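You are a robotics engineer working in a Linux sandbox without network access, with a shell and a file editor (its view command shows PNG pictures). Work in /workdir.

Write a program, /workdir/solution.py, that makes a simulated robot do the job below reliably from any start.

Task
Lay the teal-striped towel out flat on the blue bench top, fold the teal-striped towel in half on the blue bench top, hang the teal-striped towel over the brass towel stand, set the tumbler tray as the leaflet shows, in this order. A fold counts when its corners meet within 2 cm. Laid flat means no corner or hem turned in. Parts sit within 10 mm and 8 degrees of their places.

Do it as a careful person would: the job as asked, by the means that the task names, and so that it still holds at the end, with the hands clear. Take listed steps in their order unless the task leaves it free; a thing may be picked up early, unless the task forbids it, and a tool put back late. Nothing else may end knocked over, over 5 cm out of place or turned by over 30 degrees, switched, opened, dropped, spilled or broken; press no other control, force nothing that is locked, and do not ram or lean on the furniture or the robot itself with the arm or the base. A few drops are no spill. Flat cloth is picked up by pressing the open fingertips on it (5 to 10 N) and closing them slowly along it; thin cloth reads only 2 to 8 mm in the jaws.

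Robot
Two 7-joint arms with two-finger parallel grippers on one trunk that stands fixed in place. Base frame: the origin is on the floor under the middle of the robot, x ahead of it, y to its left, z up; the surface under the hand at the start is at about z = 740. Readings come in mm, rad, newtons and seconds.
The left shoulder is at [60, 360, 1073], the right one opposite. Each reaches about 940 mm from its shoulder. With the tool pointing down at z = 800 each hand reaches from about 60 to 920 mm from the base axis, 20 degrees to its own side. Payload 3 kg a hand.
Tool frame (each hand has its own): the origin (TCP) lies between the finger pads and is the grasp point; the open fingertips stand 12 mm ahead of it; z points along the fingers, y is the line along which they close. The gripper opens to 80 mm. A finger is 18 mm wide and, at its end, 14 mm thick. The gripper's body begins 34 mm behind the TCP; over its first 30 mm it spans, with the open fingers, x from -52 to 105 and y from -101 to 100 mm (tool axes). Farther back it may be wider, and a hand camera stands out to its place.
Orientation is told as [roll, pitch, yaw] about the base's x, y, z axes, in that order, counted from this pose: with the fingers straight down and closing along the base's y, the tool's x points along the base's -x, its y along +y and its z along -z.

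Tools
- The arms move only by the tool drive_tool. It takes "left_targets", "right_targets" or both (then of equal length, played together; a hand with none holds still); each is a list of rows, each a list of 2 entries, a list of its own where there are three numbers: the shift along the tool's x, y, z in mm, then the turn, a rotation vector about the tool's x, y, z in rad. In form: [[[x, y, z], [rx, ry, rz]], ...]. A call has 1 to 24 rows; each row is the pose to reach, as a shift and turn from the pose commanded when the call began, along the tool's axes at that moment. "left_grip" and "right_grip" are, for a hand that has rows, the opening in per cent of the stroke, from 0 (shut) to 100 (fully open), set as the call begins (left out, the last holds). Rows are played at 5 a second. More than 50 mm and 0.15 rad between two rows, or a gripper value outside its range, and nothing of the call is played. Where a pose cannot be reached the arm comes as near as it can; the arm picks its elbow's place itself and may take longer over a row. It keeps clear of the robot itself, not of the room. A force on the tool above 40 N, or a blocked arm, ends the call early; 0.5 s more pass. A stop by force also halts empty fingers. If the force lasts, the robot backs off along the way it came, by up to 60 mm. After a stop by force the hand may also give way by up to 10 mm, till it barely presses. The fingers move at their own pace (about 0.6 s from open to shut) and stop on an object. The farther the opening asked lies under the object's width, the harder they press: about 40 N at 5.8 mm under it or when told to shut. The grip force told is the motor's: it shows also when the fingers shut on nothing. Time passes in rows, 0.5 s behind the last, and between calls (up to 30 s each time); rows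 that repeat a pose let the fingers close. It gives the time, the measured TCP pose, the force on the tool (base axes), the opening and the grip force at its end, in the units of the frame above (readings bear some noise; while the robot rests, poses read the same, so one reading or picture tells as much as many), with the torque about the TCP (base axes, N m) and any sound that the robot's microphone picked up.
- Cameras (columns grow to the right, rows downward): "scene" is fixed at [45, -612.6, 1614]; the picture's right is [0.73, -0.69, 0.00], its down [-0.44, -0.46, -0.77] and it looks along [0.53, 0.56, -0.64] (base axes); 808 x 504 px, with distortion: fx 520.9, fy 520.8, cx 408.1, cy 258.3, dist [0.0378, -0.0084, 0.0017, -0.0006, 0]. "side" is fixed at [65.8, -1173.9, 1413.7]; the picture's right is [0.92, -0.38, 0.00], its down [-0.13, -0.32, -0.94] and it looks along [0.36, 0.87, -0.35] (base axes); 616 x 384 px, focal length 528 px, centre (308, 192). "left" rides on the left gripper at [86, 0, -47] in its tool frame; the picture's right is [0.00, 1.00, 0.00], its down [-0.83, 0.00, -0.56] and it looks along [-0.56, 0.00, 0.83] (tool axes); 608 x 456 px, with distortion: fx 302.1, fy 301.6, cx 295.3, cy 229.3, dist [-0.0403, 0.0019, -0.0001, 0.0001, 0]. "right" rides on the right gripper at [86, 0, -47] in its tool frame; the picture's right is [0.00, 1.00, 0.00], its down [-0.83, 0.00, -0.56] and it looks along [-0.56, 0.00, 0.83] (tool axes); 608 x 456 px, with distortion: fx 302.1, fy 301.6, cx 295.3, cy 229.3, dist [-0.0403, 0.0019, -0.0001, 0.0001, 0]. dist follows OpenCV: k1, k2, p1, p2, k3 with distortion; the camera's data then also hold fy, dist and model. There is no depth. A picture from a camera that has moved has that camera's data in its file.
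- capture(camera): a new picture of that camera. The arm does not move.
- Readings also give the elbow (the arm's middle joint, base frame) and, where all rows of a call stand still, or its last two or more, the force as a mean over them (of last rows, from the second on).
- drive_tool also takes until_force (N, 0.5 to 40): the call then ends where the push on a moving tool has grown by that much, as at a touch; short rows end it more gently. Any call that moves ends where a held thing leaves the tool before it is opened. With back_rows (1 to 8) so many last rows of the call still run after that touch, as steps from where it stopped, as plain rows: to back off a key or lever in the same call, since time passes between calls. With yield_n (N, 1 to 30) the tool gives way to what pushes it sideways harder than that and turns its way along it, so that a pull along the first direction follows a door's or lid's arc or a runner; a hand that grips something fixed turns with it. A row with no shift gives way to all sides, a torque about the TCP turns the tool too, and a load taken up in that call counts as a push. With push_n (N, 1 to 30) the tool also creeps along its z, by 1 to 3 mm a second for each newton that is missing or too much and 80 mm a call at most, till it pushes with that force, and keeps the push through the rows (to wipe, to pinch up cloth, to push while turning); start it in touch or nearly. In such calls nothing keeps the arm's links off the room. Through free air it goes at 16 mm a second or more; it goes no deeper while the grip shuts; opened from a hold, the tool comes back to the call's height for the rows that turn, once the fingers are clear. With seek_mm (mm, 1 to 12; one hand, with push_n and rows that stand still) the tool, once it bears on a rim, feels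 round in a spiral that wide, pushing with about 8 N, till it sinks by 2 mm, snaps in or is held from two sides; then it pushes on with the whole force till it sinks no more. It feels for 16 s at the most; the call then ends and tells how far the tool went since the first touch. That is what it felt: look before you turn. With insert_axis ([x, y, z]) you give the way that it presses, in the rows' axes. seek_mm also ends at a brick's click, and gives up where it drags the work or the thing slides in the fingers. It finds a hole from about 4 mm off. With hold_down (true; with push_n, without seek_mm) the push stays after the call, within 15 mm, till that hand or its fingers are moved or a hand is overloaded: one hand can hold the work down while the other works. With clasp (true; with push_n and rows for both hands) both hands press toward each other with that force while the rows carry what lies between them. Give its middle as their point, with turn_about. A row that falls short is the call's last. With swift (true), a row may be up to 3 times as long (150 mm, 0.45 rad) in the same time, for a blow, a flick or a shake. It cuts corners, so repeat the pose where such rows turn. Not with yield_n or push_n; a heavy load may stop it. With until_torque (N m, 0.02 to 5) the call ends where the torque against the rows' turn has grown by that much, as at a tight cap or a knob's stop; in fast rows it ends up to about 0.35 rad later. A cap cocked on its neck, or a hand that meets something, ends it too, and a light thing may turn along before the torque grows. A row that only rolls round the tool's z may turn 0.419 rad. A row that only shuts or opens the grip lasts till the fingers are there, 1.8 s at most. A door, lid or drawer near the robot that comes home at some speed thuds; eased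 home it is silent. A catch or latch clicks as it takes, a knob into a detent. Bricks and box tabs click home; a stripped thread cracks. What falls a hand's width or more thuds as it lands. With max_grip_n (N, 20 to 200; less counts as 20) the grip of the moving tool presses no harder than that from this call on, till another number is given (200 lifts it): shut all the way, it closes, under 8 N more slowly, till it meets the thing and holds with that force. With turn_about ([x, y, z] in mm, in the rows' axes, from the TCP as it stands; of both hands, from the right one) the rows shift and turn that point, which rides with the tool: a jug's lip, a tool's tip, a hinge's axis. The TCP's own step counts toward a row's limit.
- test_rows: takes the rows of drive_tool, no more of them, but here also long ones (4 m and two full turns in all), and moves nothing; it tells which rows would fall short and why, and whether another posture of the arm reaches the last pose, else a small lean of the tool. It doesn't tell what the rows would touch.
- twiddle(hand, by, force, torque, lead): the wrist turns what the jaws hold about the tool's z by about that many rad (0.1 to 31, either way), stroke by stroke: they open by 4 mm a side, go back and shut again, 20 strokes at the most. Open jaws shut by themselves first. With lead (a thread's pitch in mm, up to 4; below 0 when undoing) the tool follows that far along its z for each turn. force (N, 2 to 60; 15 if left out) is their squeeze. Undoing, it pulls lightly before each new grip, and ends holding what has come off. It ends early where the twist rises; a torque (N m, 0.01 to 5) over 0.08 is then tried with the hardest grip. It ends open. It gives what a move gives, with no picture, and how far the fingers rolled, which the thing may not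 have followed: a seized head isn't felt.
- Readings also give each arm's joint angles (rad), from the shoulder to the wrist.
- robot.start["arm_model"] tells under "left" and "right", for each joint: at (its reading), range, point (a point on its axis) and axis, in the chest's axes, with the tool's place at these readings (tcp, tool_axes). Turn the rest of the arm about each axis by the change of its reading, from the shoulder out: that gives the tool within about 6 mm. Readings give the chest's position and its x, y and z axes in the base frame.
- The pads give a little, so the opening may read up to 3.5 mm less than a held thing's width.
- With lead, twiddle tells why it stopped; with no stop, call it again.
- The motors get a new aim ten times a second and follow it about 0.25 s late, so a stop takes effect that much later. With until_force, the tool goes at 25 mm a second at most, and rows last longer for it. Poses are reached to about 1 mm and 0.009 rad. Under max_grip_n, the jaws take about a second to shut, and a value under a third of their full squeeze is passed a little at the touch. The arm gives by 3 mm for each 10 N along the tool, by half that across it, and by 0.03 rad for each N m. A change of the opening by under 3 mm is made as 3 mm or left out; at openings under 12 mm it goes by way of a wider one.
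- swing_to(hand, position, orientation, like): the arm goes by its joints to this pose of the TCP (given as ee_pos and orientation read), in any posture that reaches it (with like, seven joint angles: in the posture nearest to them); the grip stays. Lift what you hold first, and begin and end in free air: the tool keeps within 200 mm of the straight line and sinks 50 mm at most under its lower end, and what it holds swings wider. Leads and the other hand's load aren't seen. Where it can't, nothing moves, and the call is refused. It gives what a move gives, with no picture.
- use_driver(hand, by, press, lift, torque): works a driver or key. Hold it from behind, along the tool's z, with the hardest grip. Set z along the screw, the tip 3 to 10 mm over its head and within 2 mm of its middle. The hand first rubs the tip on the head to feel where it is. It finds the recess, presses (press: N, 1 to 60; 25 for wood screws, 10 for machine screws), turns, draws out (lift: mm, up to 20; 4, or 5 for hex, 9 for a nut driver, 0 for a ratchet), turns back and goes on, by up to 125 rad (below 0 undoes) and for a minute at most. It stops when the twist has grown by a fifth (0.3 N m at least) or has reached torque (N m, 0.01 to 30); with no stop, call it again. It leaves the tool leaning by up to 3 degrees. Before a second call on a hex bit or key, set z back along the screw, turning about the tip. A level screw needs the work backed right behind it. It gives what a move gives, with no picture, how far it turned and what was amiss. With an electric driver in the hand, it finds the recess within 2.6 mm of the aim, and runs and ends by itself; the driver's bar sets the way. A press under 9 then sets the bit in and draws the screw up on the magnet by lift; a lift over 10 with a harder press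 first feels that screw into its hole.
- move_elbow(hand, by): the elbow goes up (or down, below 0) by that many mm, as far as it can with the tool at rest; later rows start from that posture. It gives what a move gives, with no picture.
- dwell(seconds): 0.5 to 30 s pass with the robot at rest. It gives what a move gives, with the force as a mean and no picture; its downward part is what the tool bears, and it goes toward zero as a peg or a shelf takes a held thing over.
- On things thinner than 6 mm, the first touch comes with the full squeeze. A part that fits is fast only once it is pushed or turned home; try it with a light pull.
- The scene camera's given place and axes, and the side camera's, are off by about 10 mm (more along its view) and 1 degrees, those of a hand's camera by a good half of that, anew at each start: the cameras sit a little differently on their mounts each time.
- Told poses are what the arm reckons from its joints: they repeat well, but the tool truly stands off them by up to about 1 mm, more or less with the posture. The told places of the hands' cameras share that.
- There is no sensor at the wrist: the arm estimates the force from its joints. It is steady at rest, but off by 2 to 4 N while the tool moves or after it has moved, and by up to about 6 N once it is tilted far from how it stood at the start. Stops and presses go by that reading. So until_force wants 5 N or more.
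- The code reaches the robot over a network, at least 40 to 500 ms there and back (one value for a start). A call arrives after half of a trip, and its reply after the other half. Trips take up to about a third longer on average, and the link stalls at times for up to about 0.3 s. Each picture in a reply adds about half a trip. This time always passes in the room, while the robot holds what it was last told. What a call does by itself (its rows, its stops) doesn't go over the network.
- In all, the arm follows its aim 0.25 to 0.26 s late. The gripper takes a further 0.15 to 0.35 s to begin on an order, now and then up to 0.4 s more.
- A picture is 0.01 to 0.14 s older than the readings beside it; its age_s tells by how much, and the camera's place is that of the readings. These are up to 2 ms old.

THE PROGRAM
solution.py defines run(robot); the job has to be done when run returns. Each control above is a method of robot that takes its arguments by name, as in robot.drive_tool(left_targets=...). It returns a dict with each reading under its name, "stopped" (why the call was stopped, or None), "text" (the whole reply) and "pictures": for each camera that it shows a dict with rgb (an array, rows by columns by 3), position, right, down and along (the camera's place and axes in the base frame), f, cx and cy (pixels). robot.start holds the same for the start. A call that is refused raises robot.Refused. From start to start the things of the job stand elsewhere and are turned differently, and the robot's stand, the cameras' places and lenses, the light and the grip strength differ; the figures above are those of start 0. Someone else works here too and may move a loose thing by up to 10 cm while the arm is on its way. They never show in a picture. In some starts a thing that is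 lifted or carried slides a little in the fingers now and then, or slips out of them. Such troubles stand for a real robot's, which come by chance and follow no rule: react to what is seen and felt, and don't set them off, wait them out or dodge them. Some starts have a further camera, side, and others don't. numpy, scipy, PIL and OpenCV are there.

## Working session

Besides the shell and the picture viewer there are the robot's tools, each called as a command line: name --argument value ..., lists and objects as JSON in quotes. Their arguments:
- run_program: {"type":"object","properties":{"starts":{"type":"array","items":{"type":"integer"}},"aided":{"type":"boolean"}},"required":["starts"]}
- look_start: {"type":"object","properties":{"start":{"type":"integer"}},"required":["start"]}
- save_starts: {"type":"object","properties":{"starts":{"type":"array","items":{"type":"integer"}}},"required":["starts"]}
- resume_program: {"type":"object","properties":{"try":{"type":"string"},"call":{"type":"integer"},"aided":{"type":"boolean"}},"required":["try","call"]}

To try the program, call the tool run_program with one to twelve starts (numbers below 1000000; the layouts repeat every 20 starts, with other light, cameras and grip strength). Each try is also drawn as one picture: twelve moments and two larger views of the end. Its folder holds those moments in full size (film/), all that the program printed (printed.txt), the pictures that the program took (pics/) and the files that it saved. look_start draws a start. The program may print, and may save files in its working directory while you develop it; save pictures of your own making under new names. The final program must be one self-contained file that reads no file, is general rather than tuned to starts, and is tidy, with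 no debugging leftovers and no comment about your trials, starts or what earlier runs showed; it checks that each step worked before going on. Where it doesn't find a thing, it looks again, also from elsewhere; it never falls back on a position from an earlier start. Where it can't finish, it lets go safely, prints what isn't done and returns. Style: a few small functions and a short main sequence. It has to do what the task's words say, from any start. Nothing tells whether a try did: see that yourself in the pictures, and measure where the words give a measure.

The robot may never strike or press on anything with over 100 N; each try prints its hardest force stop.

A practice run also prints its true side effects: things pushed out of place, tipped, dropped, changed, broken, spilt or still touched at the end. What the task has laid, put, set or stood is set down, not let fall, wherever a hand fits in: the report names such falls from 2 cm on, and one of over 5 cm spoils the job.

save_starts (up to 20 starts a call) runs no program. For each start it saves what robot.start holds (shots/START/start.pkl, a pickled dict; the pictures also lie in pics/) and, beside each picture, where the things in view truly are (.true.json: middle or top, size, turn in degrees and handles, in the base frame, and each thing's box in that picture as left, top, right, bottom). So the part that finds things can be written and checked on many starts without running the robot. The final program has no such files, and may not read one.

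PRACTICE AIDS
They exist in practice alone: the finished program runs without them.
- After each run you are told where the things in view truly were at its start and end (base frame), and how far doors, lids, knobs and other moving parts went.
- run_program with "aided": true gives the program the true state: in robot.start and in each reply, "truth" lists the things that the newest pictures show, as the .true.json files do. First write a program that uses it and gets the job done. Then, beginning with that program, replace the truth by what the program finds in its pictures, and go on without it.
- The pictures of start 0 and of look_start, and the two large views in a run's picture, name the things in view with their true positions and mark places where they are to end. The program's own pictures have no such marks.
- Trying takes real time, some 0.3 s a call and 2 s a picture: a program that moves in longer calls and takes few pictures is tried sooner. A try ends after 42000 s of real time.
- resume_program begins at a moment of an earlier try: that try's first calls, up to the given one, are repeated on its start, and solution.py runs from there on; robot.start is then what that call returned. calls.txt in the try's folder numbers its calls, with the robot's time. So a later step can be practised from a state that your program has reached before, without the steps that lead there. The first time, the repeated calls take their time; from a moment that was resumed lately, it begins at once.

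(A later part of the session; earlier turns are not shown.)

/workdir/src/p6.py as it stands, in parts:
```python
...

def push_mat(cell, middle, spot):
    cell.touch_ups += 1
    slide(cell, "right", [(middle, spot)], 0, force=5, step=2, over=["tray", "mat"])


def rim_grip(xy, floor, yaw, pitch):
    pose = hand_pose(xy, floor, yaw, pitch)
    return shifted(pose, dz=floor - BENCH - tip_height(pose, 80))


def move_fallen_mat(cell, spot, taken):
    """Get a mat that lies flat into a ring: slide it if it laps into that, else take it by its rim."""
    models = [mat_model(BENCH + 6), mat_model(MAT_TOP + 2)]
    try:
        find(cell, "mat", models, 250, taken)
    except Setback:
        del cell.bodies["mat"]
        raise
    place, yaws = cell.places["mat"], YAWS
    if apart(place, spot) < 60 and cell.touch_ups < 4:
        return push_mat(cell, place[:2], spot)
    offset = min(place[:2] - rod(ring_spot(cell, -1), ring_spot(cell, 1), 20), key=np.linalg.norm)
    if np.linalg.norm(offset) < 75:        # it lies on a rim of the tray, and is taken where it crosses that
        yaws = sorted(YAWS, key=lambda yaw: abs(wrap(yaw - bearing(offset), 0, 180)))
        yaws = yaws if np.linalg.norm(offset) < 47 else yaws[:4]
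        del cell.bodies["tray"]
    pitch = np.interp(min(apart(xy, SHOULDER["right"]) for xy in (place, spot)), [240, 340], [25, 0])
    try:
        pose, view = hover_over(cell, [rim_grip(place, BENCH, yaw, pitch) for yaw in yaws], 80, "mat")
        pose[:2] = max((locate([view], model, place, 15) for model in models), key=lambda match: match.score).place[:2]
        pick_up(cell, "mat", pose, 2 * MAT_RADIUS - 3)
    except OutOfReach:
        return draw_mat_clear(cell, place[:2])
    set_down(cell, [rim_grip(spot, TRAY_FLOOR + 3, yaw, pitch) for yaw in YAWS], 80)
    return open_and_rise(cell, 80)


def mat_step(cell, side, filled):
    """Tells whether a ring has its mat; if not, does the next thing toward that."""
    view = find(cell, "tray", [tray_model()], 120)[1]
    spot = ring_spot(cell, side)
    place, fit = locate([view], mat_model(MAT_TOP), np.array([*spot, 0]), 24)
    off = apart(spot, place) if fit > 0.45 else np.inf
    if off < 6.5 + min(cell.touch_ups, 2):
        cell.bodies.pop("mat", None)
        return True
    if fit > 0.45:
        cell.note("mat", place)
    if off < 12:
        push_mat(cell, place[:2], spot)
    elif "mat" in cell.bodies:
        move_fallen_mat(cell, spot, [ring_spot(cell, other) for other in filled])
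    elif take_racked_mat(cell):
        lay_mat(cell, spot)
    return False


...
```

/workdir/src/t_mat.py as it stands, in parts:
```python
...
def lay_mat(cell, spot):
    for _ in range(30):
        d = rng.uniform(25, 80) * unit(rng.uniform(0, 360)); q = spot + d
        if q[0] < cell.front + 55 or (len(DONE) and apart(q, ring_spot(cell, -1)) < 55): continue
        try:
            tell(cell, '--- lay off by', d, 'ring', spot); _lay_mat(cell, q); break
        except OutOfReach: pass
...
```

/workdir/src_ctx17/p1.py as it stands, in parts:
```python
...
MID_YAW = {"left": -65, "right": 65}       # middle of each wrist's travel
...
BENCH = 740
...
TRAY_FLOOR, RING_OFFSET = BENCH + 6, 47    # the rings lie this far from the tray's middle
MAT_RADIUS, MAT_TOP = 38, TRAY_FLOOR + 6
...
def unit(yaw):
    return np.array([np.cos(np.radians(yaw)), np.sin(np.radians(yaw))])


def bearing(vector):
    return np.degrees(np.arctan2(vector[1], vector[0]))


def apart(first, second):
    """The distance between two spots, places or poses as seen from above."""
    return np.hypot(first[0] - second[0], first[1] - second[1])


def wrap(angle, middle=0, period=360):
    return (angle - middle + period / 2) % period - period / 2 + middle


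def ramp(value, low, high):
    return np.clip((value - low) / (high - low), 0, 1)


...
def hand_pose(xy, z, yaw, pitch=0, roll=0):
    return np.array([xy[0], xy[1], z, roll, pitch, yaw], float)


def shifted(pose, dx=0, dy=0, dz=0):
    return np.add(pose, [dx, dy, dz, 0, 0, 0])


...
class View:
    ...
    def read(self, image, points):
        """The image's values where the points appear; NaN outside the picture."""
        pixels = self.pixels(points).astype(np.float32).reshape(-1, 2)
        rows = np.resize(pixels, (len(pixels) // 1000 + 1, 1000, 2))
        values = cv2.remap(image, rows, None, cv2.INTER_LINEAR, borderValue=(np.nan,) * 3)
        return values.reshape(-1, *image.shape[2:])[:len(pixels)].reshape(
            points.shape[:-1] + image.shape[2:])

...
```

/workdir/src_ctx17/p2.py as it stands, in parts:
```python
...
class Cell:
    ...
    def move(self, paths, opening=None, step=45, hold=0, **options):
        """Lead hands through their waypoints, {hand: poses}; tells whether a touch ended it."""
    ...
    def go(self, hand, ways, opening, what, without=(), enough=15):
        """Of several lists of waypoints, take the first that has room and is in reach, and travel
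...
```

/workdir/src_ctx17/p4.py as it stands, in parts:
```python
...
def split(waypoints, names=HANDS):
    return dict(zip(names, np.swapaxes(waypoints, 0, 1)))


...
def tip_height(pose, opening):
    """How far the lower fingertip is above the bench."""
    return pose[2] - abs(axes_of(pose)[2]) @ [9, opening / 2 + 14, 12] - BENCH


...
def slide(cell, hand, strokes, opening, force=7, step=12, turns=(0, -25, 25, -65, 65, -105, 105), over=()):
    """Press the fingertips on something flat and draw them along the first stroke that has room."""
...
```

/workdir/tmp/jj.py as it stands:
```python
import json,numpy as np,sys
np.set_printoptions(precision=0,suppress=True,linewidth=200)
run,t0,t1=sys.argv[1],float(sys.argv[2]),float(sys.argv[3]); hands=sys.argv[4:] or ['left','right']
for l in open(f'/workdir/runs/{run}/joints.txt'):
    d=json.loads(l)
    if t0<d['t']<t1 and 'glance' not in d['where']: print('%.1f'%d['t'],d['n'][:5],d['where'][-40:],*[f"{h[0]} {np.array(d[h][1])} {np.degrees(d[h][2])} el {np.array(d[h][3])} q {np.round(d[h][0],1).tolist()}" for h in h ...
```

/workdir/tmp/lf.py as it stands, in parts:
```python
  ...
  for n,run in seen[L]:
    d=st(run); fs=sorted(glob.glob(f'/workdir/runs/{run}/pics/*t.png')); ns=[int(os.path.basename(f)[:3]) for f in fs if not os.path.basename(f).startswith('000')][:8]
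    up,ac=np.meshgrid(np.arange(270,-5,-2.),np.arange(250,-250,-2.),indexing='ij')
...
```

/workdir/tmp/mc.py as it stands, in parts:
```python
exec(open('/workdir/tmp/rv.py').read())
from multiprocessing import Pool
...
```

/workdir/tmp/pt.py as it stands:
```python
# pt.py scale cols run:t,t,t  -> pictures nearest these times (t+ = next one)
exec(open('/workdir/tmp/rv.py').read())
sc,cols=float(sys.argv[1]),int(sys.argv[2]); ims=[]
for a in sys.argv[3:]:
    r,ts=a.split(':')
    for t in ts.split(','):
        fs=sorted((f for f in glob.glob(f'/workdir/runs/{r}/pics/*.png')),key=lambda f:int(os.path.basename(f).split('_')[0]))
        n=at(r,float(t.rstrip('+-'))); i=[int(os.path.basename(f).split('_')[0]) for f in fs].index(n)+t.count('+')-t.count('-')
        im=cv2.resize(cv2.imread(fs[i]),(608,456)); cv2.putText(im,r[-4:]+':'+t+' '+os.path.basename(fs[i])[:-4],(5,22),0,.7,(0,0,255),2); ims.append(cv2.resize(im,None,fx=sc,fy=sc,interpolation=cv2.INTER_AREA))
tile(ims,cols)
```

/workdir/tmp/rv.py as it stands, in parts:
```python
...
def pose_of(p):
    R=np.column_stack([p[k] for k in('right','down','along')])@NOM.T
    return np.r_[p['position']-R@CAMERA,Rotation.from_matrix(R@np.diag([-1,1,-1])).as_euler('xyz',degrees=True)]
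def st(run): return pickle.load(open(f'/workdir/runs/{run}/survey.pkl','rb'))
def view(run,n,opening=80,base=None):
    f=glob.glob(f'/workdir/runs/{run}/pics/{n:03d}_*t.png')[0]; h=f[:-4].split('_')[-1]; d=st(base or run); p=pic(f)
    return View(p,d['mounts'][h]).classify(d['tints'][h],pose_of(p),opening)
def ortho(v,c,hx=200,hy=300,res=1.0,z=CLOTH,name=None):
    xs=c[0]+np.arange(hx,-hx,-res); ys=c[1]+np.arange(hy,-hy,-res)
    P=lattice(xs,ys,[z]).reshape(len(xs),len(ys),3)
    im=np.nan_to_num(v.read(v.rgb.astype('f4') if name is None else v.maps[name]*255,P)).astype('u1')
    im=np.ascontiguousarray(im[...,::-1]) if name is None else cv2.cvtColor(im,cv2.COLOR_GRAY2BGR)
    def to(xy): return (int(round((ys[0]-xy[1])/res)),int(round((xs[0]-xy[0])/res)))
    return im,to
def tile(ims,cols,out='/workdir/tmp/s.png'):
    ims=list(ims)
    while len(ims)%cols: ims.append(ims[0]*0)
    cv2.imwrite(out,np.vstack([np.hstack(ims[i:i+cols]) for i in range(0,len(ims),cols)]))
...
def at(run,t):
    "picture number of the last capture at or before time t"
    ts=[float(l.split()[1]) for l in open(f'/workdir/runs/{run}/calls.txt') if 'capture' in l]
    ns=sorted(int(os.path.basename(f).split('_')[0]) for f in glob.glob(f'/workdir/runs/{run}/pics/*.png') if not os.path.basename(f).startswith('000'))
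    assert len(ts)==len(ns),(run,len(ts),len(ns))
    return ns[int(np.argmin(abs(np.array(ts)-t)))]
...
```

```bash
cd /workdir && python3 - <<'E'
import glob,re
n=k=0
for f in sorted(glob.glob('runs/1[0-4]*/log.txt')):
    s=open(f).read()
    if 'towel done' not in s: continue
    t=s[s.index('towel done'):]; n+=1
    m=re.findall(r'\] slide.*',t)
    if m:
        k+=1; print(f,len(m),re.findall(r'limit at (\d+)',t),re.sub(r' +',' ',m[0])[-60:])
print(n,k)
E
awk '/\[280.3\]/{f=1} f' runs/150_start1607/log.txt | grep -v '^  File\|^    [a-z^~]* *[=(^]\|^$\|Traceback\|TRUTH\|~~\|return\|raise\|if step' | cut -c1-220 | head -50; python3 tmp/jj.py 150_start1607 310 346 right | cut -c1-140; python3 tmp/pt.py 0.8 3 150_start1607:312,338,366
```

```text
runs/105_start1105/log.txt 1 [] . 0. -33.] 79.9 R [ 322. -253. 832. -0. 42. 90.] 0.0 cpu 0.1
runs/105_start1108/log.txt 1 [] 0. 0. -32.] 80.0 R [ 377. -326. 833. 1. 42. 65.] 0.0 cpu 0.1
runs/105_start1109/log.txt 1 []  -0. -33.] 80.0 R [ 293. -266. 833. -0. 42. 90.] 0.0 cpu 0.1
runs/105_start1112/log.txt 1 [] -0. 0. -33.] 79.8 R [ 400. -303. 855. 0. 0. 65.] 0.0 cpu 0.1
runs/105_start1116/log.txt 1 [] . -0. -33.] 80.0 R [ 394. -320. 854. -0. 0. 65.] 0.0 cpu 0.1
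runs/113_start1305/log.txt 1 [] . 0. -33.] 79.9 R [ 325. -255. 833. -0. 42. 90.] 0.4 cpu 0.1
runs/124_start1400/log.txt 1 [] 0. -0. -33.] 79.9 R [ 396. -170. 853. 0. 0. 40.] 0.0 cpu 0.1
runs/124_start1419/log.txt 2 [] 0. 0. -32.] 79.6 R [ 320. -242. 845. 0. 30. 90.] 0.0 cpu 0.1
runs/129_start1445/log.txt 1 []  -0. -33.] 79.6 R [ 322. -252. 832. -0. 42. 90.] 0.0 cpu 0.1
70 9
    [280.3] posture driv right [ 291. -296. 1084.] [  0.  -1. -45.] off -196 [-2.2, 1.2, 2.7, 2.8, -0.5, 1.5, 1.6]
    search mat -> [ 360.2 -363.6    0. ] 0.58
    search mat -> [ 358.2 -361.9   21.5] 0.62
[280.3] push_mat mat [ 358. -362.   22.] tray [ 390. -384.   99.]
    [284.1] posture driv right [ 450. -296.  968.] [ 1.  7. 10.] off -204 [-1.7, 0.7, 1.9, 2.6, -0.7, 1.1, 0.5]
    [287.0] posture driv right [ 371. -336.  855.] [-0. 15. 65.] off -213 [-1.7, 0.7, 1.7, 2.8, -1.2, 1.1, -0.1]
    [288.3] posture driv right [ 363. -350.  794.] [ 0. 15. 65.] off -208 [-1.5, 0.7, 1.3, 2.8, -1.4, 0.9, -0.0]
    [291.2] stop/sound: stopped in row 11 (right hand): the force on the tool changed by as much as was asked; the commanded pose now lies on the row's line, as far along as the tool got []
    [291.2] posture driv right [ 362. -356.  770.] [ 0. 15. 65.] off -212 [-1.4, 0.7, 1.2, 2.8, -1.5, 0.9, 0.0]
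[291.2] touch 16.3 [ 0. 15.]
    [292.4] posture driv right [ 362. -356.  770.] [ 0. 15. 65.] off -212 [-1.4, 0.7, 1.2, 2.8, -1.5, 0.9, 0.0]
    [296.7] posture driv right [ 386. -332.  764.] [ 0. 15. 65.] off -218 [-1.2, 0.8, 1.1, 2.7, -1.4, 0.9, 0.1]
    [298.1] posture driv right [ 395. -312.  854.] [ 0. 15. 65.] off -205 [-1.5, 0.7, 1.6, 2.7, -1.1, 1.1, -0.1]
[298.1] slide right  L [ 420.  450. 1119.   -0.   -0.  -33.] 80.0 R [ 395. -312.  854.    0.   15.   65.] 0.0 cpu 0.1
    [300.0] posture driv right [ 370. -419.  966.] [ 0. -1. 60.] off -274 [-2.3, 1.2, 2.0, 2.8, -1.0, 1.3, -0.5]
    search tray or mat -> [ 389.5 -383.8   99.7] 0.74
    locate mat [ 382. -338.    0.] 24 -> [ 357.8 -362.8    0. ] 0.66
    [305.6] posture driv right [ 291. -294. 1083.] [  0.  -1. -45.] off -186 [-2.3, 1.2, 2.7, 2.9, -0.5, 1.5, 1.6]
    search mat -> [ 360.6 -362.6   -0.9] 0.59
    search mat -> [ 358.6 -360.9    1.7] 0.63
    [310.1] posture driv right [ 358. -362.  919.] [ 0. 10. 15.] off -221 [-2.1, 0.8, 2.0, 2.8, -0.9, 1.2, 0.4]
    locate mat [ 359. -361.    2.] 15 -> [ 361.  -360.     1.7] 0.57
    locate mat [ 359. -361.    2.] 15 -> [ 358.2 -362.8    1.7] 0.70
    [312.0] posture driv right [ 356. -362.  794.] [ 0. 11. 15.] off -185 [-1.5, 0.6, 1.3, 2.8, -1.1, 0.7, 0.5]
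    [314.9] stop/sound: stopped in row 11 (right hand): the force on the tool changed by as much as was asked; the commanded pose now lies on the row's line, as far along as the tool got []
    [314.9] posture driv right [ 358. -363.  769.] [-0. 11. 15.] off -194 [-1.4, 0.6, 1.1, 2.8, -1.2, 0.7, 0.6]
    [315.8] posture driv right [ 358. -362.  769.] [ 0. 11. 15.] off -194 [-1.4, 0.6, 1.1, 2.8, -1.2, 0.7, 0.6]
    [319.3] posture driv right [ 358. -363.  770.] [ 0. 10. 15.] off -193 [-1.4, 0.6, 1.1, 2.8, -1.3, 0.7, 0.6]
[319.3] SETBACK the fingers missed the mat mat_step>move_fallen_mat>pick_up
    move_fallen_mat(cell, spot, [ring_spot(cell, other) for other in filled])
    pick_up(cell, "mat", pose, 2 * MAT_RADIUS - 3)
<run_path>.Setback: the fingers missed the mat
[323.1] open_and_rise mat [ 359. -361.    2.] tray [ 390. -384.  100.]
    [324.6] posture driv right [ 358. -363.  770.] [ 0. 10. 15.] off -193 [-1.4, 0.6, 1.1, 2.8, -1.3, 0.7, 0.6]
    [326.2] posture driv right [ 364. -361.  849.] [ 0. 10. 15.] off -184 [-1.9, 0.6, 1.7, 2.8, -0.9, 0.8, 0.4]
    [329.9] posture driv right [ 380. -423.  966.] [ 0. -1. 75.] off -265 [-2.3, 1.1, 2.0, 2.8, -1.0, 1.2, -0.8]
    search tray or mat -> [ 389.9 -383.7   99.6] 0.75
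    locate mat [ 382. -337.    0.] 24 -> [ 357.2 -359.7    0. ] 0.73
    [332.3] posture driv right [ 333. -451. 1085.] [ 0. -1. 75.] off -278 [-2.4, 1.3, 2.4, 2.7, -0.7, 1.6, -0.9]
    search mat -> [ 356.9 -357.1   31.8] 0.65
    search mat -> [ 357.7 -361.6   29.4] 0.70
    [335.7] posture driv right [ 357. -362.  921.] [ 0. 11. 15.] off -154 [-2.3, 0.6, 2.2, 2.9, -0.6, 1.0, 0.2]
    locate mat [ 358. -362.   29.] 15 -> [ 357.7 -357.2   29.4] 0.61
    locate mat [ 358. -362.   29.] 15 -> [ 357.3 -358.2   29.4] 0.74
    [341.0] stop/sound: stopped in row 11 (right hand): the force on the tool changed by as much as was asked; the commanded pose now lies on the row's line, as far along as the tool got []
[345.6] SETBACK the fingers missed the mat mat_step>move_fallen_mat>pick_up
    move_fallen_mat(cell, spot, [ring_spot(cell, other) for other in filled])
    pick_up(cell, "mat", pose, 2 * MAT_RADIUS - 3)
<run_path>.Setback: the fingers missed the mat
[349.5] open_and_rise mat [ 358. -362.   29.] tray [ 390. -384.  100.]
310.1 drive mat_step>move_fallen_mat>hover_over>go r [ 358. -362.  919.] [ 0. 10. 15.] el [  20. -581. 1310.] q [-2.1, 0.8, 2.0, 2.8, -0.9, 
312.0 drive mat_step>move_fallen_mat>pick_up r [ 356. -362.  794.] [ 0. 11. 15.] el [ 143. -546. 1328.] q [-1.5, 0.6, 1.3, 2.8, -1.1, 0.7, 0
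314.9 drive mat_step>move_fallen_mat>pick_up r [ 358. -363.  769.] [-0. 11. 15.] el [ 168. -555. 1312.] q [-1.4, 0.6, 1.1, 2.8, -1.2, 0.7, 0
315.8 drive mat_step>move_fallen_mat>pick_up r [ 358. -362.  769.] [ 0. 11. 15.] el [ 168. -555. 1312.] q [-1.4, 0.6, 1.1, 2.8, -1.2, 0.7, 0
319.3 drive mat_step>move_fallen_mat>pick_up>grip r [ 358. -363.  770.] [ 0. 10. 15.] el [ 166. -554. 1313.] q [-1.4, 0.6, 1.1, 2.8, -1.3, 0
323.1 dwell let_go r [ 358. -363.  770.] [ 0. 10. 15.] el [ 166. -554. 1313.] q [-1.4, 0.6, 1.1, 2.8, -1.3, 0.7, 0.6] 
324.6 drive let_go>open_and_rise>grip r [ 358. -363.  770.] [ 0. 10. 15.] el [ 166. -554. 1313.] q [-1.4, 0.6, 1.1, 2.8, -1.3, 0.7, 0.6] 
326.2 drive let_go>open_and_rise r [ 364. -361.  849.] [ 0. 10. 15.] el [  87. -544. 1341.] q [-1.9, 0.6, 1.7, 2.8, -0.9, 0.8, 0.4] 
335.7 drive mat_step>move_fallen_mat>hover_over>go r [ 357. -362.  921.] [ 0. 11. 15.] el [  14. -514. 1357.] q [-2.3, 0.6, 2.2, 2.9, -0.6, 
338.1 drive mat_step>move_fallen_mat>pick_up r [ 357. -358.  793.] [ 0. 10. 15.] el [ 167. -293. 1374.] q [-2.0, -0.2, 2.2, 2.9, 0.4, 0.4, -
341.0 drive mat_step>move_fallen_mat>pick_up r [ 357. -358.  769.] [-0. 11. 15.] el [ 194. -267. 1356.] q [-2.2, -0.3, 2.4, 2.8, 0.7, 0.3, -
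341.9 drive mat_step>move_fallen_mat>pick_up r [ 357. -358.  770.] [ 0. 11. 15.] el [ 193. -268. 1357.] q [-2.2, -0.3, 2.4, 2.8, 0.7, 0.3, -
345.6 drive mat_step>move_fallen_mat>pick_up>grip r [ 357. -358.  770.] [ 0. 11. 15.] el [ 193. -268. 1357.] q [-2.2, -0.3, 2.4, 2.8, 0.7, 0
```

View /workdir/tmp/s.png

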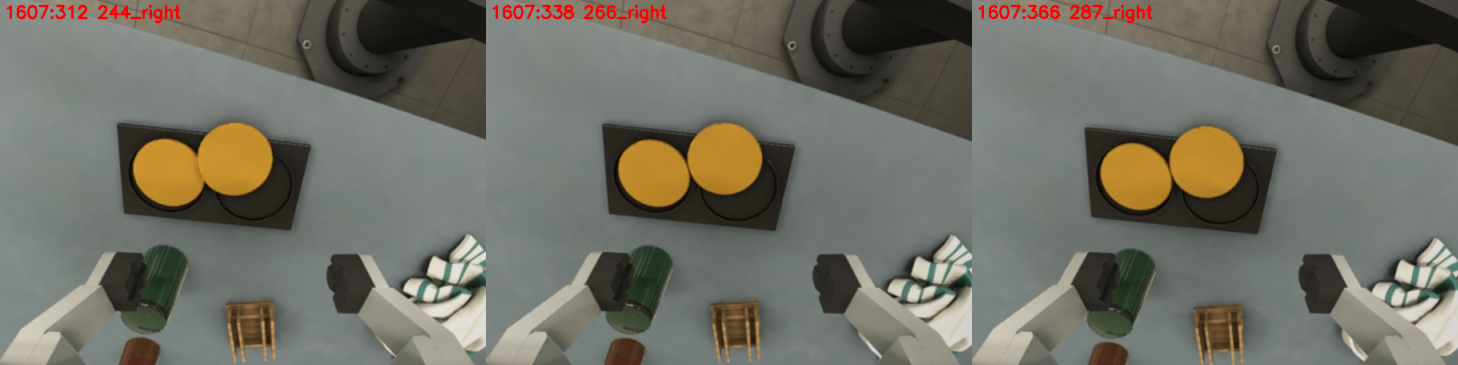

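```bash
cd /workdir && python3 - <<'E'
s=open('src/p6.py').read()
a=s.index('def push_mat'); b=s.index('def move_fallen_mat')
new='''def tips_at(xy, z, yaw, pitch):
    """The hand's pose over a spot, with its fingertips at a height."""
    pose = hand_pose(xy, BENCH, yaw, pitch)
    return shifted(pose, dz=z - BENCH - tip_height(pose, 0))


def push_mat(cell, middle, spot):
    """Push a mat that laps into a ring home by its raised edge, the fingertips just over the tray."""
    def way(turn, pitch):
        behind = (MAT_RADIUS + (14 if turn else 9 - pitch / 5)) * unit(heading)
        start, end = middle - 1.12 * behind, spot - behind
        return np.array([tips_at(xy, TRAY_FLOOR + up, wrap(heading + turn, MID_YAW["right"]), pitch)
                         for xy, up in ((start, 80), (start, 20), (start, 4), (end, 4), (end, 80))])

    heading, cell.touch_ups = bearing(spot - middle), cell.touch_ups + 1
    ways = [way(turn, pitch) for pitch in (0, 15, 30) for turn in (0, 90, -90)]
    path = cell.go("right", ways, 0, "push the mat", ["tray", "mat"], 25)
    cell.move({"right": path[1:2]})
    if cell.move({"right": path[2:3]}, step=3, until_force=6):
        path = shifted(path, dz=cell.pose("right")[2] + 1 - path[2, 2])
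    cell.move({"right": path[2:4]}, step=4, until_force=12)
    cell.move({"right": path[4:]})


'''
s=s[:a]+new+s[b:]
s=s.replace('rim_grip','tips_at')
s=s.replace('''    if off < 12:
        push_mat(cell, place[:2], spot)
''','''    if off < 12:
        cell.touch_ups += 1
        slide(cell, "right", [(place[:2], spot)], 0, force=5, step=2, over=["tray", "mat"])
''')
s=s.replace('''    if apart(place, spot) < 60 and cell.touch_ups < 4:
        return push_mat(cell, place[:2], spot)
''','''    if apart(place, spot) < 60 and cell.touch_ups < 3:
        with suppress(OutOfReach):
            return push_mat(cell, place[:2], spot)
''').replace('slide it if it laps into that','push it if it laps into that')
open('src/p6.py','w').write(s)
E
./make.sh src/dev.py src/t_mat.py
```

```text
1973 solution.py
```

run_program --starts '[1609,1605,1606,1608,1610,1611,1603,1607,1569]' --aided true

```text
start 1609: the program ran to its end; ended at 151 s after 102 calls; force stops 0; side effects: none; picture: runs/151_start1609/film.png
truly, at the start (base frame, mm): 
truly, at the end (base frame, mm): 
[ 35.5] --- lay off by [ 24. -36.] ring [ 295. -342.]
[ 55.9] push_mat mat [ 317. -380.   -0.] tray [ 301. -297.   84.]
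[ 71.8] MAT SET [ 301. -295.   85.]
[ 88.8] --- lay off by [-16.  46.] ring [ 306. -249.]
[112.6] push_mat mat [ 287. -205.   -2.] tray [ 301. -294.   83.]
[134.6] push_mat mat [ 291. -215.   61.] tray [ 300. -294.   85.]
[150.7] MAT SET [ 301. -296.   84.]

start 1605: the program ran to its end; ended at 300 s after 185 calls; force stops 0; side effects: none; picture: runs/151_start1605/film.png
truly, at the start (base frame, mm): 
truly, at the end (base frame, mm): 
[ 41.3] --- lay off by [ 13. -70.] ring [ 315. -425.]
[ 73.8] draw_mat_clear mat [ 327. -494.   14.] tray [ 319. -378.   85.]
[102.4] draw_mat_clear mat [ 313. -491.   89.] tray [ 318. -378.   85.]
[130.7] push_mat mat [ 291. -474.   42.] tray [ 318. -378.   85.]
[138.6] draw_mat_clear mat [ 291. -474.   42.] tray [ 318. -378.   85.]
[167.2] draw_mat_clear mat [ 284. -480.    3.] tray [ 317. -376.   84.]
[191.4] push_mat mat [ 281. -472.   29.] tray [ 316. -376.   84.]
[215.8] push_mat mat [ 283. -468.   46.] tray [ 317. -375.   86.]
[247.2] draw_mat_clear mat [ 287. -463.   -1.] tray [ 317. -374.   85.]
[250.9] SETBACK there is no room to slide it mat_step>move_fallen_mat>draw_mat_clear>slide>go>choose
[267.4] draw_mat_clear mat [ 287. -464.    0.] tray [ 318. -373.   84.]
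[270.5] SETBACK there is no room to slide it mat_step>move_fallen_mat>draw_mat_clear>slide>go>choose
[290.3] draw_mat_clear mat [ 287. -463.   36.] tray [ 316. -372.   84.]
[293.4] SETBACK there is no room to slide it mat_step>move_fallen_mat>draw_mat_clear>slide>go>choose
[298.4] SETBACK there is no room to slide it persist
[298.4] FAILED

start 1606: the program ran to its end; ended at 129 s after 89 calls; force stops 0; side effects: none; picture: runs/151_start1606/film.png
truly, at the start (base frame, mm): 
truly, at the end (base frame, mm): 
[ 36.7] --- lay off by [-21. -25.] ring [ 315. -632.]
[ 57.2] push_mat mat [ 297. -656.   47.] tray [ 331. -589.   69.]
[ 71.1] MAT SET [ 331. -588.   69.]
[ 89.2] --- lay off by [-39.  -8.] ring [ 348. -544.]
[109.7] push_mat mat [ 308. -552.    1.] tray [ 331. -588.   69.]
[128.6] MAT SET [ 331. -588.   68.]

start 1608: the program ran to its end; ended at 186 s after 119 calls; force stops 0; side effects: none; picture: runs/151_start1608/film.png
truly, at the start (base frame, mm): 
truly, at the end (base frame, mm): 
[ 33.1] --- lay off by [-35.  31.] ring [ 319. -485.]
[ 55.7] push_mat mat [ 285. -454.   -6.] tray [ 333. -440.   73.]
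[ 82.7] push_mat mat [ 288. -456.   15.] tray [ 334. -440.   73.]
[108.4] push_mat mat [ 296. -462.   10.] tray [ 336. -442.   74.]
[129.2] MAT SET [ 336. -442.   74.]
[145.9] --- lay off by [ 5. 39.] ring [ 349. -397.]
[169.6] push_mat mat [ 351. -359.   28.] tray [ 337. -442.   74.]
[185.6] MAT SET [ 337. -442.   74.]

start 1610: the program ran to its end; ended at 117 s after 89 calls; force stops 0; side effects: none; picture: runs/151_start1610/film.png
truly, at the start (base frame, mm): 
truly, at the end (base frame, mm): 
[ 33.7] --- lay off by [-30. -23.] ring [ 319. -613.]
[ 53.2] push_mat mat [ 289. -637.   20.] tray [ 308. -573.  105.]
[ 66.0] MAT SET [ 307. -568.  106.]
[ 83.6] --- lay off by [-10. -28.] ring [ 293. -523.]
[102.0] push_mat mat [ 282. -546.    5.] tray [ 307. -568.  106.]
[117.2] MAT SET [ 307. -569.  106.]

start 1611: the program ran to its end; ended at 177 s after 119 calls; force stops 1, the hardest at 40 N; side effects: none; picture: runs/151_start1611/film.png
truly, at the start (base frame, mm): 
truly, at the end (base frame, mm): 
[ 34.1] --- lay off by [ 12. -26.] ring [ 302. -277.]
[ 58.9] push_mat mat [ 315. -302.   47.] tray [ 304. -232.   88.]
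[ 74.6] MAT SET [ 305. -231.   88.]
[ 94.4] --- lay off by [62. 45.] ring [ 306. -184.]
[118.1] draw_mat_clear mat [ 368. -138.   18.] tray [ 305. -230.   88.]
[169.3] open_and_rise mat [ 306. -184.   30.] tray [ 304. -231.   88.]
[176.2] MAT SET [ 305. -231.   87.]

start 1603: the program ran to its end; ended at 301 s after 213 calls; force stops 0; side effects: none; picture: runs/151_start1603/film.png
truly, at the start (base frame, mm): teal-striped towel middle [614.0, 87.0, 760.0], its own corners [[484.0, 23.0, 743.0], [598.0, 62.0, 743.0], [721.0, 75.0, 762.0], [536.0, 245.0, 744.0]], 33% lying open; blue bench top top [815.0, 20.0, 740.0], turned -90.0 degrees; tumbler tray middle [548.0, -314.0, 744.0], turned 85.0 degrees; round mat middle [838.0, -199.0, 784.0], turned -18.0 degrees; tooth glass middle [678.0, -288.0, 783.0], turned -87.0 degrees; round mat middle [824.0, -241.0, 784.0], turned -18.0 degrees; tooth glass middle [719.0, -385.0, 783.0], turned -122.0 degrees
truly, at the end (base frame, mm): teal-striped towel middle [614.0, 87.0, 760.0], its own corners [[484.0, 23.0, 743.0], [598.0, 62.0, 743.0], [721.0, 75.0, 762.0], [536.0, 245.0, 744.0]], 33% lying open; blue bench top top [815.0, 20.0, 740.0], turned -90.0 degrees; tumbler tray middle [541.0, -283.0, 744.0], turned 90.0 degrees; round mat middle [543.0, -326.0, 751.0], turned 115.0 degrees; tooth glass middle [648.0, -339.0, 783.0], turned -88.0 degrees; round mat middle [539.0, -236.0, 749.0], turned -21.0 degrees; tooth glass middle [719.0, -385.0, 783.0], turned -122.0 degrees; coaster rack middle [832.0, -221.0, 757.0], turned -108.0 degrees
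[ 32.8] --- lay off by [25. 17.] ring [ 543. -360.]
[ 51.2] push_mat mat [ 566. -346.   34.] tray [ 548. -313.   85.]
[ 74.5] MAT SET [ 544. -316.   84.]
[ 90.8] --- lay off by [70. -7.] ring [ 549. -269.]
[115.6] draw_mat_clear mat [ 614. -277.   16.] tray [ 544. -316.   84.]
[146.7] draw_mat_clear mat [ 614. -260.   47.] tray [ 545. -286.   87.]
[172.2] draw_mat_clear mat [ 616. -262.   10.] tray [ 543. -286.   88.]
[198.2] draw_mat_clear mat [ 618. -260.   46.] tray [ 540. -283.   90.]
[225.1] draw_mat_clear mat [ 621. -258.   35.] tray [ 540. -282.   90.]
[250.1] draw_mat_clear mat [ 626. -256.   14.] tray [ 540. -283.   90.]
[295.5] open_and_rise mat [ 540. -236.   30.] tray [ 540. -283.   90.]
[300.4] MAT SET [ 540. -282.   90.]

start 1607: the program ran to its end; ended at 129 s after 89 calls; force stops 0; side effects: none; picture: runs/151_start1607/film.png
truly, at the start (base frame, mm): 
truly, at the end (base frame, mm): 
[ 34.9] --- lay off by [-41.  35.] ring [ 397. -430.]
[ 55.8] push_mat mat [ 358. -392.   29.] tray [ 390. -383.   99.]
[ 73.7] MAT SET [ 390. -384.   99.]
[ 91.7] --- lay off by [-22. -32.] ring [ 382. -337.]
[111.9] push_mat mat [ 365. -366.    8.] tray [ 389. -384.   99.]
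[129.1] MAT SET [ 390. -383.   99.]

start 1569: the program ran to its end; ended at 150 s after 103 calls; force stops 0; side effects: none; picture: runs/151_start1569/film.png
truly, at the start (base frame, mm): 
truly, at the end (base frame, mm): 
[ 33.5] --- lay off by [ 9. 38.] ring [ 297. -341.]
[ 53.4] push_mat mat [ 310. -305.   36.] tray [ 303. -294.   83.]
[ 72.3] MAT SET [ 303. -295.   83.]
[ 89.3] --- lay off by [22. 49.] ring [ 307. -248.]
[110.4] push_mat mat [ 327. -201.    2.] tray [ 303. -293.   84.]
[132.3] push_mat mat [ 323. -211.   10.] tray [ 303. -295.   84.]
[149.4] MAT SET [ 302. -294.   84.]
```

```bash
cd /workdir && python3 - <<'E'
s=open('src/p6.py').read()
a=s.index('def push_mat'); b=s.index('def move_fallen_mat')
new='''def push_mat(cell, middle, spot):
    """Push a mat that laps onto the tray into a ring, by its edge, the fingertips just over what it lies on."""
    def way(turn, pitch):
        reach = MAT_RADIUS + (14 if turn else 9 - pitch / 5)
        yaw = wrap(heading + turn, MID_YAW["right"])
        return np.array([tips_at(spot - (to_go + reach) * unit(heading), BENCH + z, yaw, pitch) for to_go, z in steps])

    heading, off, cell.touch_ups = bearing(spot - middle), apart(middle, spot), cell.touch_ups + 1
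    steps = [(off + 6, z) for z in (85, 26, 10 - 8 * ramp(off, 45, 55))] + [(min(off, 40), 10), (0, 10), (0, 85)]
    ways = [way(turn, pitch) for pitch in (0, 15, 30) for turn in (0, 90, -90)]
    path = cell.go("right", ways, 0, "push the mat", ["tray", "mat"], 25)
    cell.move({"right": path[1:2]})
    if cell.move({"right": path[2:3]}, step=3, until_force=6):
        path[:, 2] = np.maximum(path[:, 2], cell.pose("right")[2] + 1)
    cell.move({"right": path[2:-1]}, step=4, until_force=12)
    cell.move({"right": [shifted(cell.pose("right"), dz=75)]})


'''
s=s[:a]+new+s[b:]
s=s.replace('apart(place, spot) < 60 and cell.touch_ups < 3','apart(place, spot) < 85 and cell.touch_ups < 4')
s=s.replace('push it if it laps into that, else','push it if it laps onto the tray there, else')
open('src/p6.py','w').write(s)
E
sed -i 's/rng.uniform(25, 80)/rng.uniform(45, 85)/' src/t_mat.py; ./make.sh src/dev.py src/t_mat.py
```

```text
1973 solution.py
```

run_program --starts '[1609,1605,1606,1608,1610,1611,1603,1607,1602,1600]' --aided true

```text
start 1609: the program ran to its end; ended at 153 s after 102 calls; force stops 0; side effects: none; picture: runs/152_start1609/film.png
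truly, at the start (base frame, mm): 
truly, at the end (base frame, mm): 
[ 33.5] --- lay off by [ 32. -49.] ring [ 294. -342.]
[ 53.5] push_mat mat [ 326. -388.    3.] tray [ 301. -296.   84.]
[ 70.6] MAT SET [ 300. -295.   83.]
[ 88.6] --- lay off by [-20.  59.] ring [ 307. -248.]
[113.4] push_mat mat [ 283. -193.   17.] tray [ 300. -294.   83.]
[136.3] push_mat mat [ 292. -212.    1.] tray [ 301. -296.   83.]
[152.8] MAT SET [ 301. -296.   83.]

start 1605: the program ran to its end; ended at 151 s after 112 calls; force stops 0; side effects: none; picture: runs/152_start1605/film.png
truly, at the start (base frame, mm): 
truly, at the end (base frame, mm): 
[ 40.5] --- lay off by [ 15. -78.] ring [ 314. -425.]
[ 64.7] push_mat mat [ 326. -502.  237.] tray [ 319. -379.   85.]
[ 71.8] draw_mat_clear mat [ 326. -502.  237.] tray [ 319. -379.   85.]
[ 74.9] SETBACK there is no room to slide it mat_step>move_fallen_mat>draw_mat_clear>slide>go>choose
[ 86.3] push_mat mat [ 328. -499.   31.] tray [ 319. -378.   85.]
[ 94.1] draw_mat_clear mat [ 328. -499.   31.] tray [ 319. -378.   85.]
[ 97.2] SETBACK there is no room to slide it mat_step>move_fallen_mat>draw_mat_clear>slide>go>choose
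[112.3] push_mat mat [ 329. -502.   33.] tray [ 318. -377.   85.]
[120.3] draw_mat_clear mat [ 329. -502.   33.] tray [ 318. -377.   85.]
[123.4] SETBACK there is no room to slide it mat_step>move_fallen_mat>draw_mat_clear>slide>go>choose
[134.0] push_mat mat [ 327. -501.  -14.] tray [ 319. -379.   85.]
[141.2] draw_mat_clear mat [ 327. -501.  -14.] tray [ 319. -379.   85.]
[144.3] SETBACK there is no room to slide it mat_step>move_fallen_mat>draw_mat_clear>slide>go>choose
[149.4] SETBACK there is no room to slide it persist
[149.4] FAILED

start 1606: the program ran to its end; ended at 193 s after 141 calls; force stops 1, the hardest at 40 N; side effects: none; picture: runs/152_start1606/film.png
truly, at the start (base frame, mm): 
truly, at the end (base frame, mm): 
[ 35.5] --- lay off by [-33. -38.] ring [ 313. -631.]
[ 55.8] push_mat mat [ 280. -668.   -3.] tray [ 330. -588.   68.]
[ 71.5] push_mat mat [ 284. -664.   16.] tray [ 332. -587.   69.]
[ 86.2] push_mat mat [ 285. -664.   16.] tray [ 332. -586.   69.]
[102.0] push_mat mat [ 288. -659.   46.] tray [ 333. -584.   69.]
[115.7] MAT SET [ 333. -584.   69.]
[133.2] --- lay off by [-55. -11.] ring [ 350. -541.]
[154.2] push_mat mat [ 296. -552.   44.] tray [ 333. -584.  249.]
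[176.2] push_mat mat [ 332. -549.    1.] tray [ 336. -584.   69.]
[192.4] MAT SET [ 337. -584.   69.]

start 1608: the program ran to its end; ended at 231 s after 147 calls; force stops 0; side effects: none; picture: runs/152_start1608/film.png
truly, at the start (base frame, mm): 
truly, at the end (base frame, mm): 
[ 32.9] --- lay off by [-45.  40.] ring [ 319. -485.]
[ 56.9] push_mat mat [ 274. -447.   15.] tray [ 333. -440.   74.]
[ 85.7] push_mat mat [ 288. -458.   -0.] tray [ 333. -441.   73.]
[110.4] push_mat mat [ 299. -469.   47.] tray [ 335. -443.   73.]
[134.2] push_mat mat [ 313. -480.   29.] tray [ 335. -443.   74.]
[153.7] MAT SET [ 336. -443.   74.]
[170.2] --- lay off by [ 7. 55.] ring [ 348. -398.]
[193.4] push_mat mat [ 353. -348.   44.] tray [ 336. -442.   74.]
[214.9] push_mat mat [ 353. -362.   42.] tray [ 335. -443.   74.]
[230.9] MAT SET [ 336. -443.   74.]

start 1610: the program ran to its end; ended at 171 s after 130 calls; force stops 0; side effects: none; picture: runs/152_start1610/film.png
truly, at the start (base frame, mm): 
truly, at the end (base frame, mm): 
[ 32.6] --- lay off by [-43. -33.] ring [ 320. -615.]
[ 51.3] push_mat mat [ 277. -649.   -3.] tray [ 308. -570.  106.]
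[ 66.2] push_mat mat [ 283. -644.   14.] tray [ 309. -571.  105.]
[ 81.6] push_mat mat [ 286. -641.   30.] tray [ 311. -569.  106.]
[ 98.5] push_mat mat [ 299. -635.   45.] tray [ 313. -568.  107.]
[112.7] MAT SET [ 312. -566.  108.]
[134.8] --- lay off by [-16. -46.] ring [ 298. -522.]
[156.0] push_mat mat [ 286. -565.   18.] tray [ 313. -566.  108.]
[170.3] MAT SET [ 312. -566.  107.]

start 1611: the program ran to its end; ended at 243 s after 167 calls; force stops 0; side effects: none; picture: runs/152_start1611/film.png
truly, at the start (base frame, mm): 
truly, at the end (base frame, mm): 
[ 33.4] --- lay off by [ 19. -43.] ring [ 303. -277.]
[ 57.7] push_mat mat [ 322. -323.   60.] tray [ 304. -232.   88.]
[ 76.3] push_mat mat [ 330. -300.   35.] tray [ 305. -230.   88.]
[112.3] open_and_rise mat [ 304. -277.   30.] tray [ 305. -230.   88.]
[119.7] MAT SET [ 303. -227.   88.]
[135.6] --- lay off by [67. 48.] ring [ 305. -181.]
[155.6] push_mat mat [ 373. -132.    9.] tray [ 304. -227.   88.]
[161.4] draw_mat_clear mat [ 373. -132.    9.] tray [ 304. -227.   88.]
[186.9] push_mat mat [ 375. -137.   21.] tray [ 304. -227.   88.]
[192.3] draw_mat_clear mat [ 375. -137.   21.] tray [ 304. -227.   88.]
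[235.3] open_and_rise mat [ 305. -180.   30.] tray [ 304. -227.   88.]
[242.3] MAT SET [ 304. -228.   88.]

start 1603: the program ran to its end; ended at 163 s after 130 calls; force stops 0; side effects: none; picture: runs/152_start1603/film.png
truly, at the start (base frame, mm): teal-striped towel middle [614.0, 87.0, 760.0], its own corners [[484.0, 23.0, 743.0], [598.0, 62.0, 743.0], [721.0, 75.0, 762.0], [536.0, 245.0, 744.0]], 33% lying open; blue bench top top [815.0, 20.0, 740.0], turned -90.0 degrees; tumbler tray middle [548.0, -314.0, 744.0], turned 85.0 degrees; round mat middle [838.0, -199.0, 784.0], turned -18.0 degrees; tooth glass middle [678.0, -288.0, 783.0], turned -87.0 degrees; round mat middle [824.0, -241.0, 784.0], turned -18.0 degrees; tooth glass middle [719.0, -385.0, 783.0], turned -122.0 degrees
truly, at the end (base frame, mm): teal-striped towel middle [614.0, 87.0, 760.0], its own corners [[484.0, 23.0, 743.0], [598.0, 62.0, 743.0], [721.0, 75.0, 762.0], [536.0, 245.0, 744.0]], 33% lying open; blue bench top top [815.0, 20.0, 740.0], turned -90.0 degrees; tumbler tray middle [543.0, -326.0, 744.0], turned 85.0 degrees; round mat middle [540.0, -372.0, 749.0], turned 148.0 degrees; tooth glass middle [678.0, -288.0, 783.0], turned -87.0 degrees; round mat middle [546.0, -277.0, 749.0], turned -55.0 degrees; tooth glass middle [719.0, -385.0, 783.0], turned -122.0 degrees; coaster rack middle [833.0, -220.0, 757.0], turned -108.0 degrees
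[ 33.5] --- lay off by [40. 28.] ring [ 544. -360.]
[ 51.6] push_mat mat [ 580. -330.   54.] tray [ 548. -314.   85.]
[ 72.3] open_and_rise mat [ 544. -361.   30.] tray [ 548. -314.   85.]
[ 76.9] MAT SET [ 548. -314.   85.]
[ 94.2] --- lay off by [78. -7.] ring [ 552. -266.]
[100.1] --- lay off by [28. 62.] ring [ 552. -266.]
[118.2] push_mat mat [ 580. -204.   18.] tray [ 548. -313.   85.]
[135.2] push_mat mat [ 567. -234.   30.] tray [ 546. -317.   85.]
[150.2] push_mat mat [ 557. -259.   26.] tray [ 542. -325.   85.]
[162.2] MAT SET [ 542. -325.   85.]

start 1607: the program ran to its end; ended at 129 s after 89 calls; force stops 0; side effects: none; picture: runs/152_start1607/film.png
truly, at the start (base frame, mm): 
truly, at the end (base frame, mm): 
[ 35.0] --- lay off by [-50.  43.] ring [ 397. -430.]
[ 57.1] push_mat mat [ 347. -389.   25.] tray [ 389. -384.   99.]
[ 73.2] MAT SET [ 390. -384.   99.]
[ 91.0] --- lay off by [-32. -46.] ring [ 382. -338.]
[112.6] push_mat mat [ 354. -377.   32.] tray [ 390. -384.   99.]
[128.6] MAT SET [ 390. -383.   99.]

start 1602: the program ran to its end; ended at 166 s after 108 calls; force stops 0; side effects: none; picture: runs/152_start1602/film.png
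truly, at the start (base frame, mm): 
truly, at the end (base frame, mm): 
[ 37.9] --- lay off by [52. 66.] ring [ 416. -382.]
[ 58.4] push_mat mat [ 468. -317.    3.] tray [ 425. -336.   80.]
[ 81.0] push_mat mat [ 413. -378.   23.] tray [ 413. -342.   81.]
[ 95.8] MAT SET [ 413. -342.   81.]
[116.5] --- lay off by [58. 51.] ring [ 421. -296.]
[137.7] push_mat mat [ 478. -245.   16.] tray [ 413. -342.   80.]
[164.9] MAT SET [ 413. -342.   81.]

start 1600: the program ran to its end; ended at 372 s after 225 calls; force stops 1, the hardest at 40 N; side effects: none; picture: runs/152_start1600/film.png
truly, at the start (base frame, mm): 
truly, at the end (base frame, mm): 
[ 37.6] --- lay off by [58. -0.] ring [ 409. -264.]
[ 59.6] push_mat mat [ 469. -260.   43.] tray [ 403. -217.   98.]
[ 66.2] draw_mat_clear mat [ 469. -260.   43.] tray [ 403. -217.   98.]
[100.9] push_mat mat [ 467. -224.   49.] tray [ 401. -215.   98.]
[108.3] draw_mat_clear mat [ 467. -224.   49.] tray [ 401. -215.   98.]
[145.2] push_mat mat [ 466. -192.    4.] tray [ 396. -179.  100.]
[152.4] draw_mat_clear mat [ 466. -192.    4.] tray [ 396. -179.  100.]
[177.5] push_mat mat [ 467. -202.   -8.] tray [ 394. -177.  101.]
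[184.4] draw_mat_clear mat [ 467. -202.   -8.] tray [ 394. -177.  101.]
[225.7] draw_mat_clear mat [ 470. -175.    7.] tray [ 391. -147.  103.]
[254.5] draw_mat_clear mat [ 469. -176.   28.] tray [ 390. -143.  102.]
[284.5] draw_mat_clear mat [ 472. -171.   33.] tray [ 389. -143.  102.]
[314.8] draw_mat_clear mat [ 476. -162.   12.] tray [ 389. -143.  103.]
[366.3] open_and_rise mat [ 399. -189.   30.] tray [ 389. -143.  103.]
[370.2] SETBACK it kept coming out wrong persist
[370.2] FAILED
```

```bash
cd /workdir && sed -i 's/< 85 and cell.touch_ups < 4/< 85 and cell.touch_ups < 6/' src/p6.py && cat > tmp/ov.py <<'E'
exec(open('/workdir/tmp/rv.py').read())
run=sys.argv[1]; d=st(run)
fs=[f for f in sorted(glob.glob(f'/workdir/runs/{run}/pics/*t.png'),key=lambda f:int(os.path.basename(f).split('_')[0])) if not os.path.basename(f).startswith('000')]
calls=[l.split() for l in open(f'/workdir/runs/{run}/calls.txt')]
ts=[float(c[1]) for c in calls if c[3]=='capture']; dw=[float(c[1]) for c in calls if c[3]=='dwell']
print(len(fs),len(ts),dw); ims=[]; last=0
for f,t in list(zip(fs,ts))[8:]:
    p=pose_of(pic(f))
    if 'left' in f and p[2]>1000 and p[5]>-40:
        n=int(os.path.basename(f).split('_')[0])
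        im,_=ortho(view(run,n,0),[d['front']+200,d['places']['stand'][1]-290],240,360,3.2)
        k=sum(last<x<=t for x in dw); last=t
        cv2.putText(im,'%d%s'%(t,'!'*k),(3,14),0,.5,(0,0,255),2); ims.append(im)
tile(ims,7)
E
python3 tmp/ov.py 149_start1609
```

```text
143 143 [144.0, 610.4, 679.7, 734.1, 790.2, 802.3, 1155.8, 1317.7, 1362.6, 1545.4, 1601.0, 1950.0, 2032.3, 2057.2, 2082.8, 2108.7, 2134.7, 2160.2, 2165.8]
```

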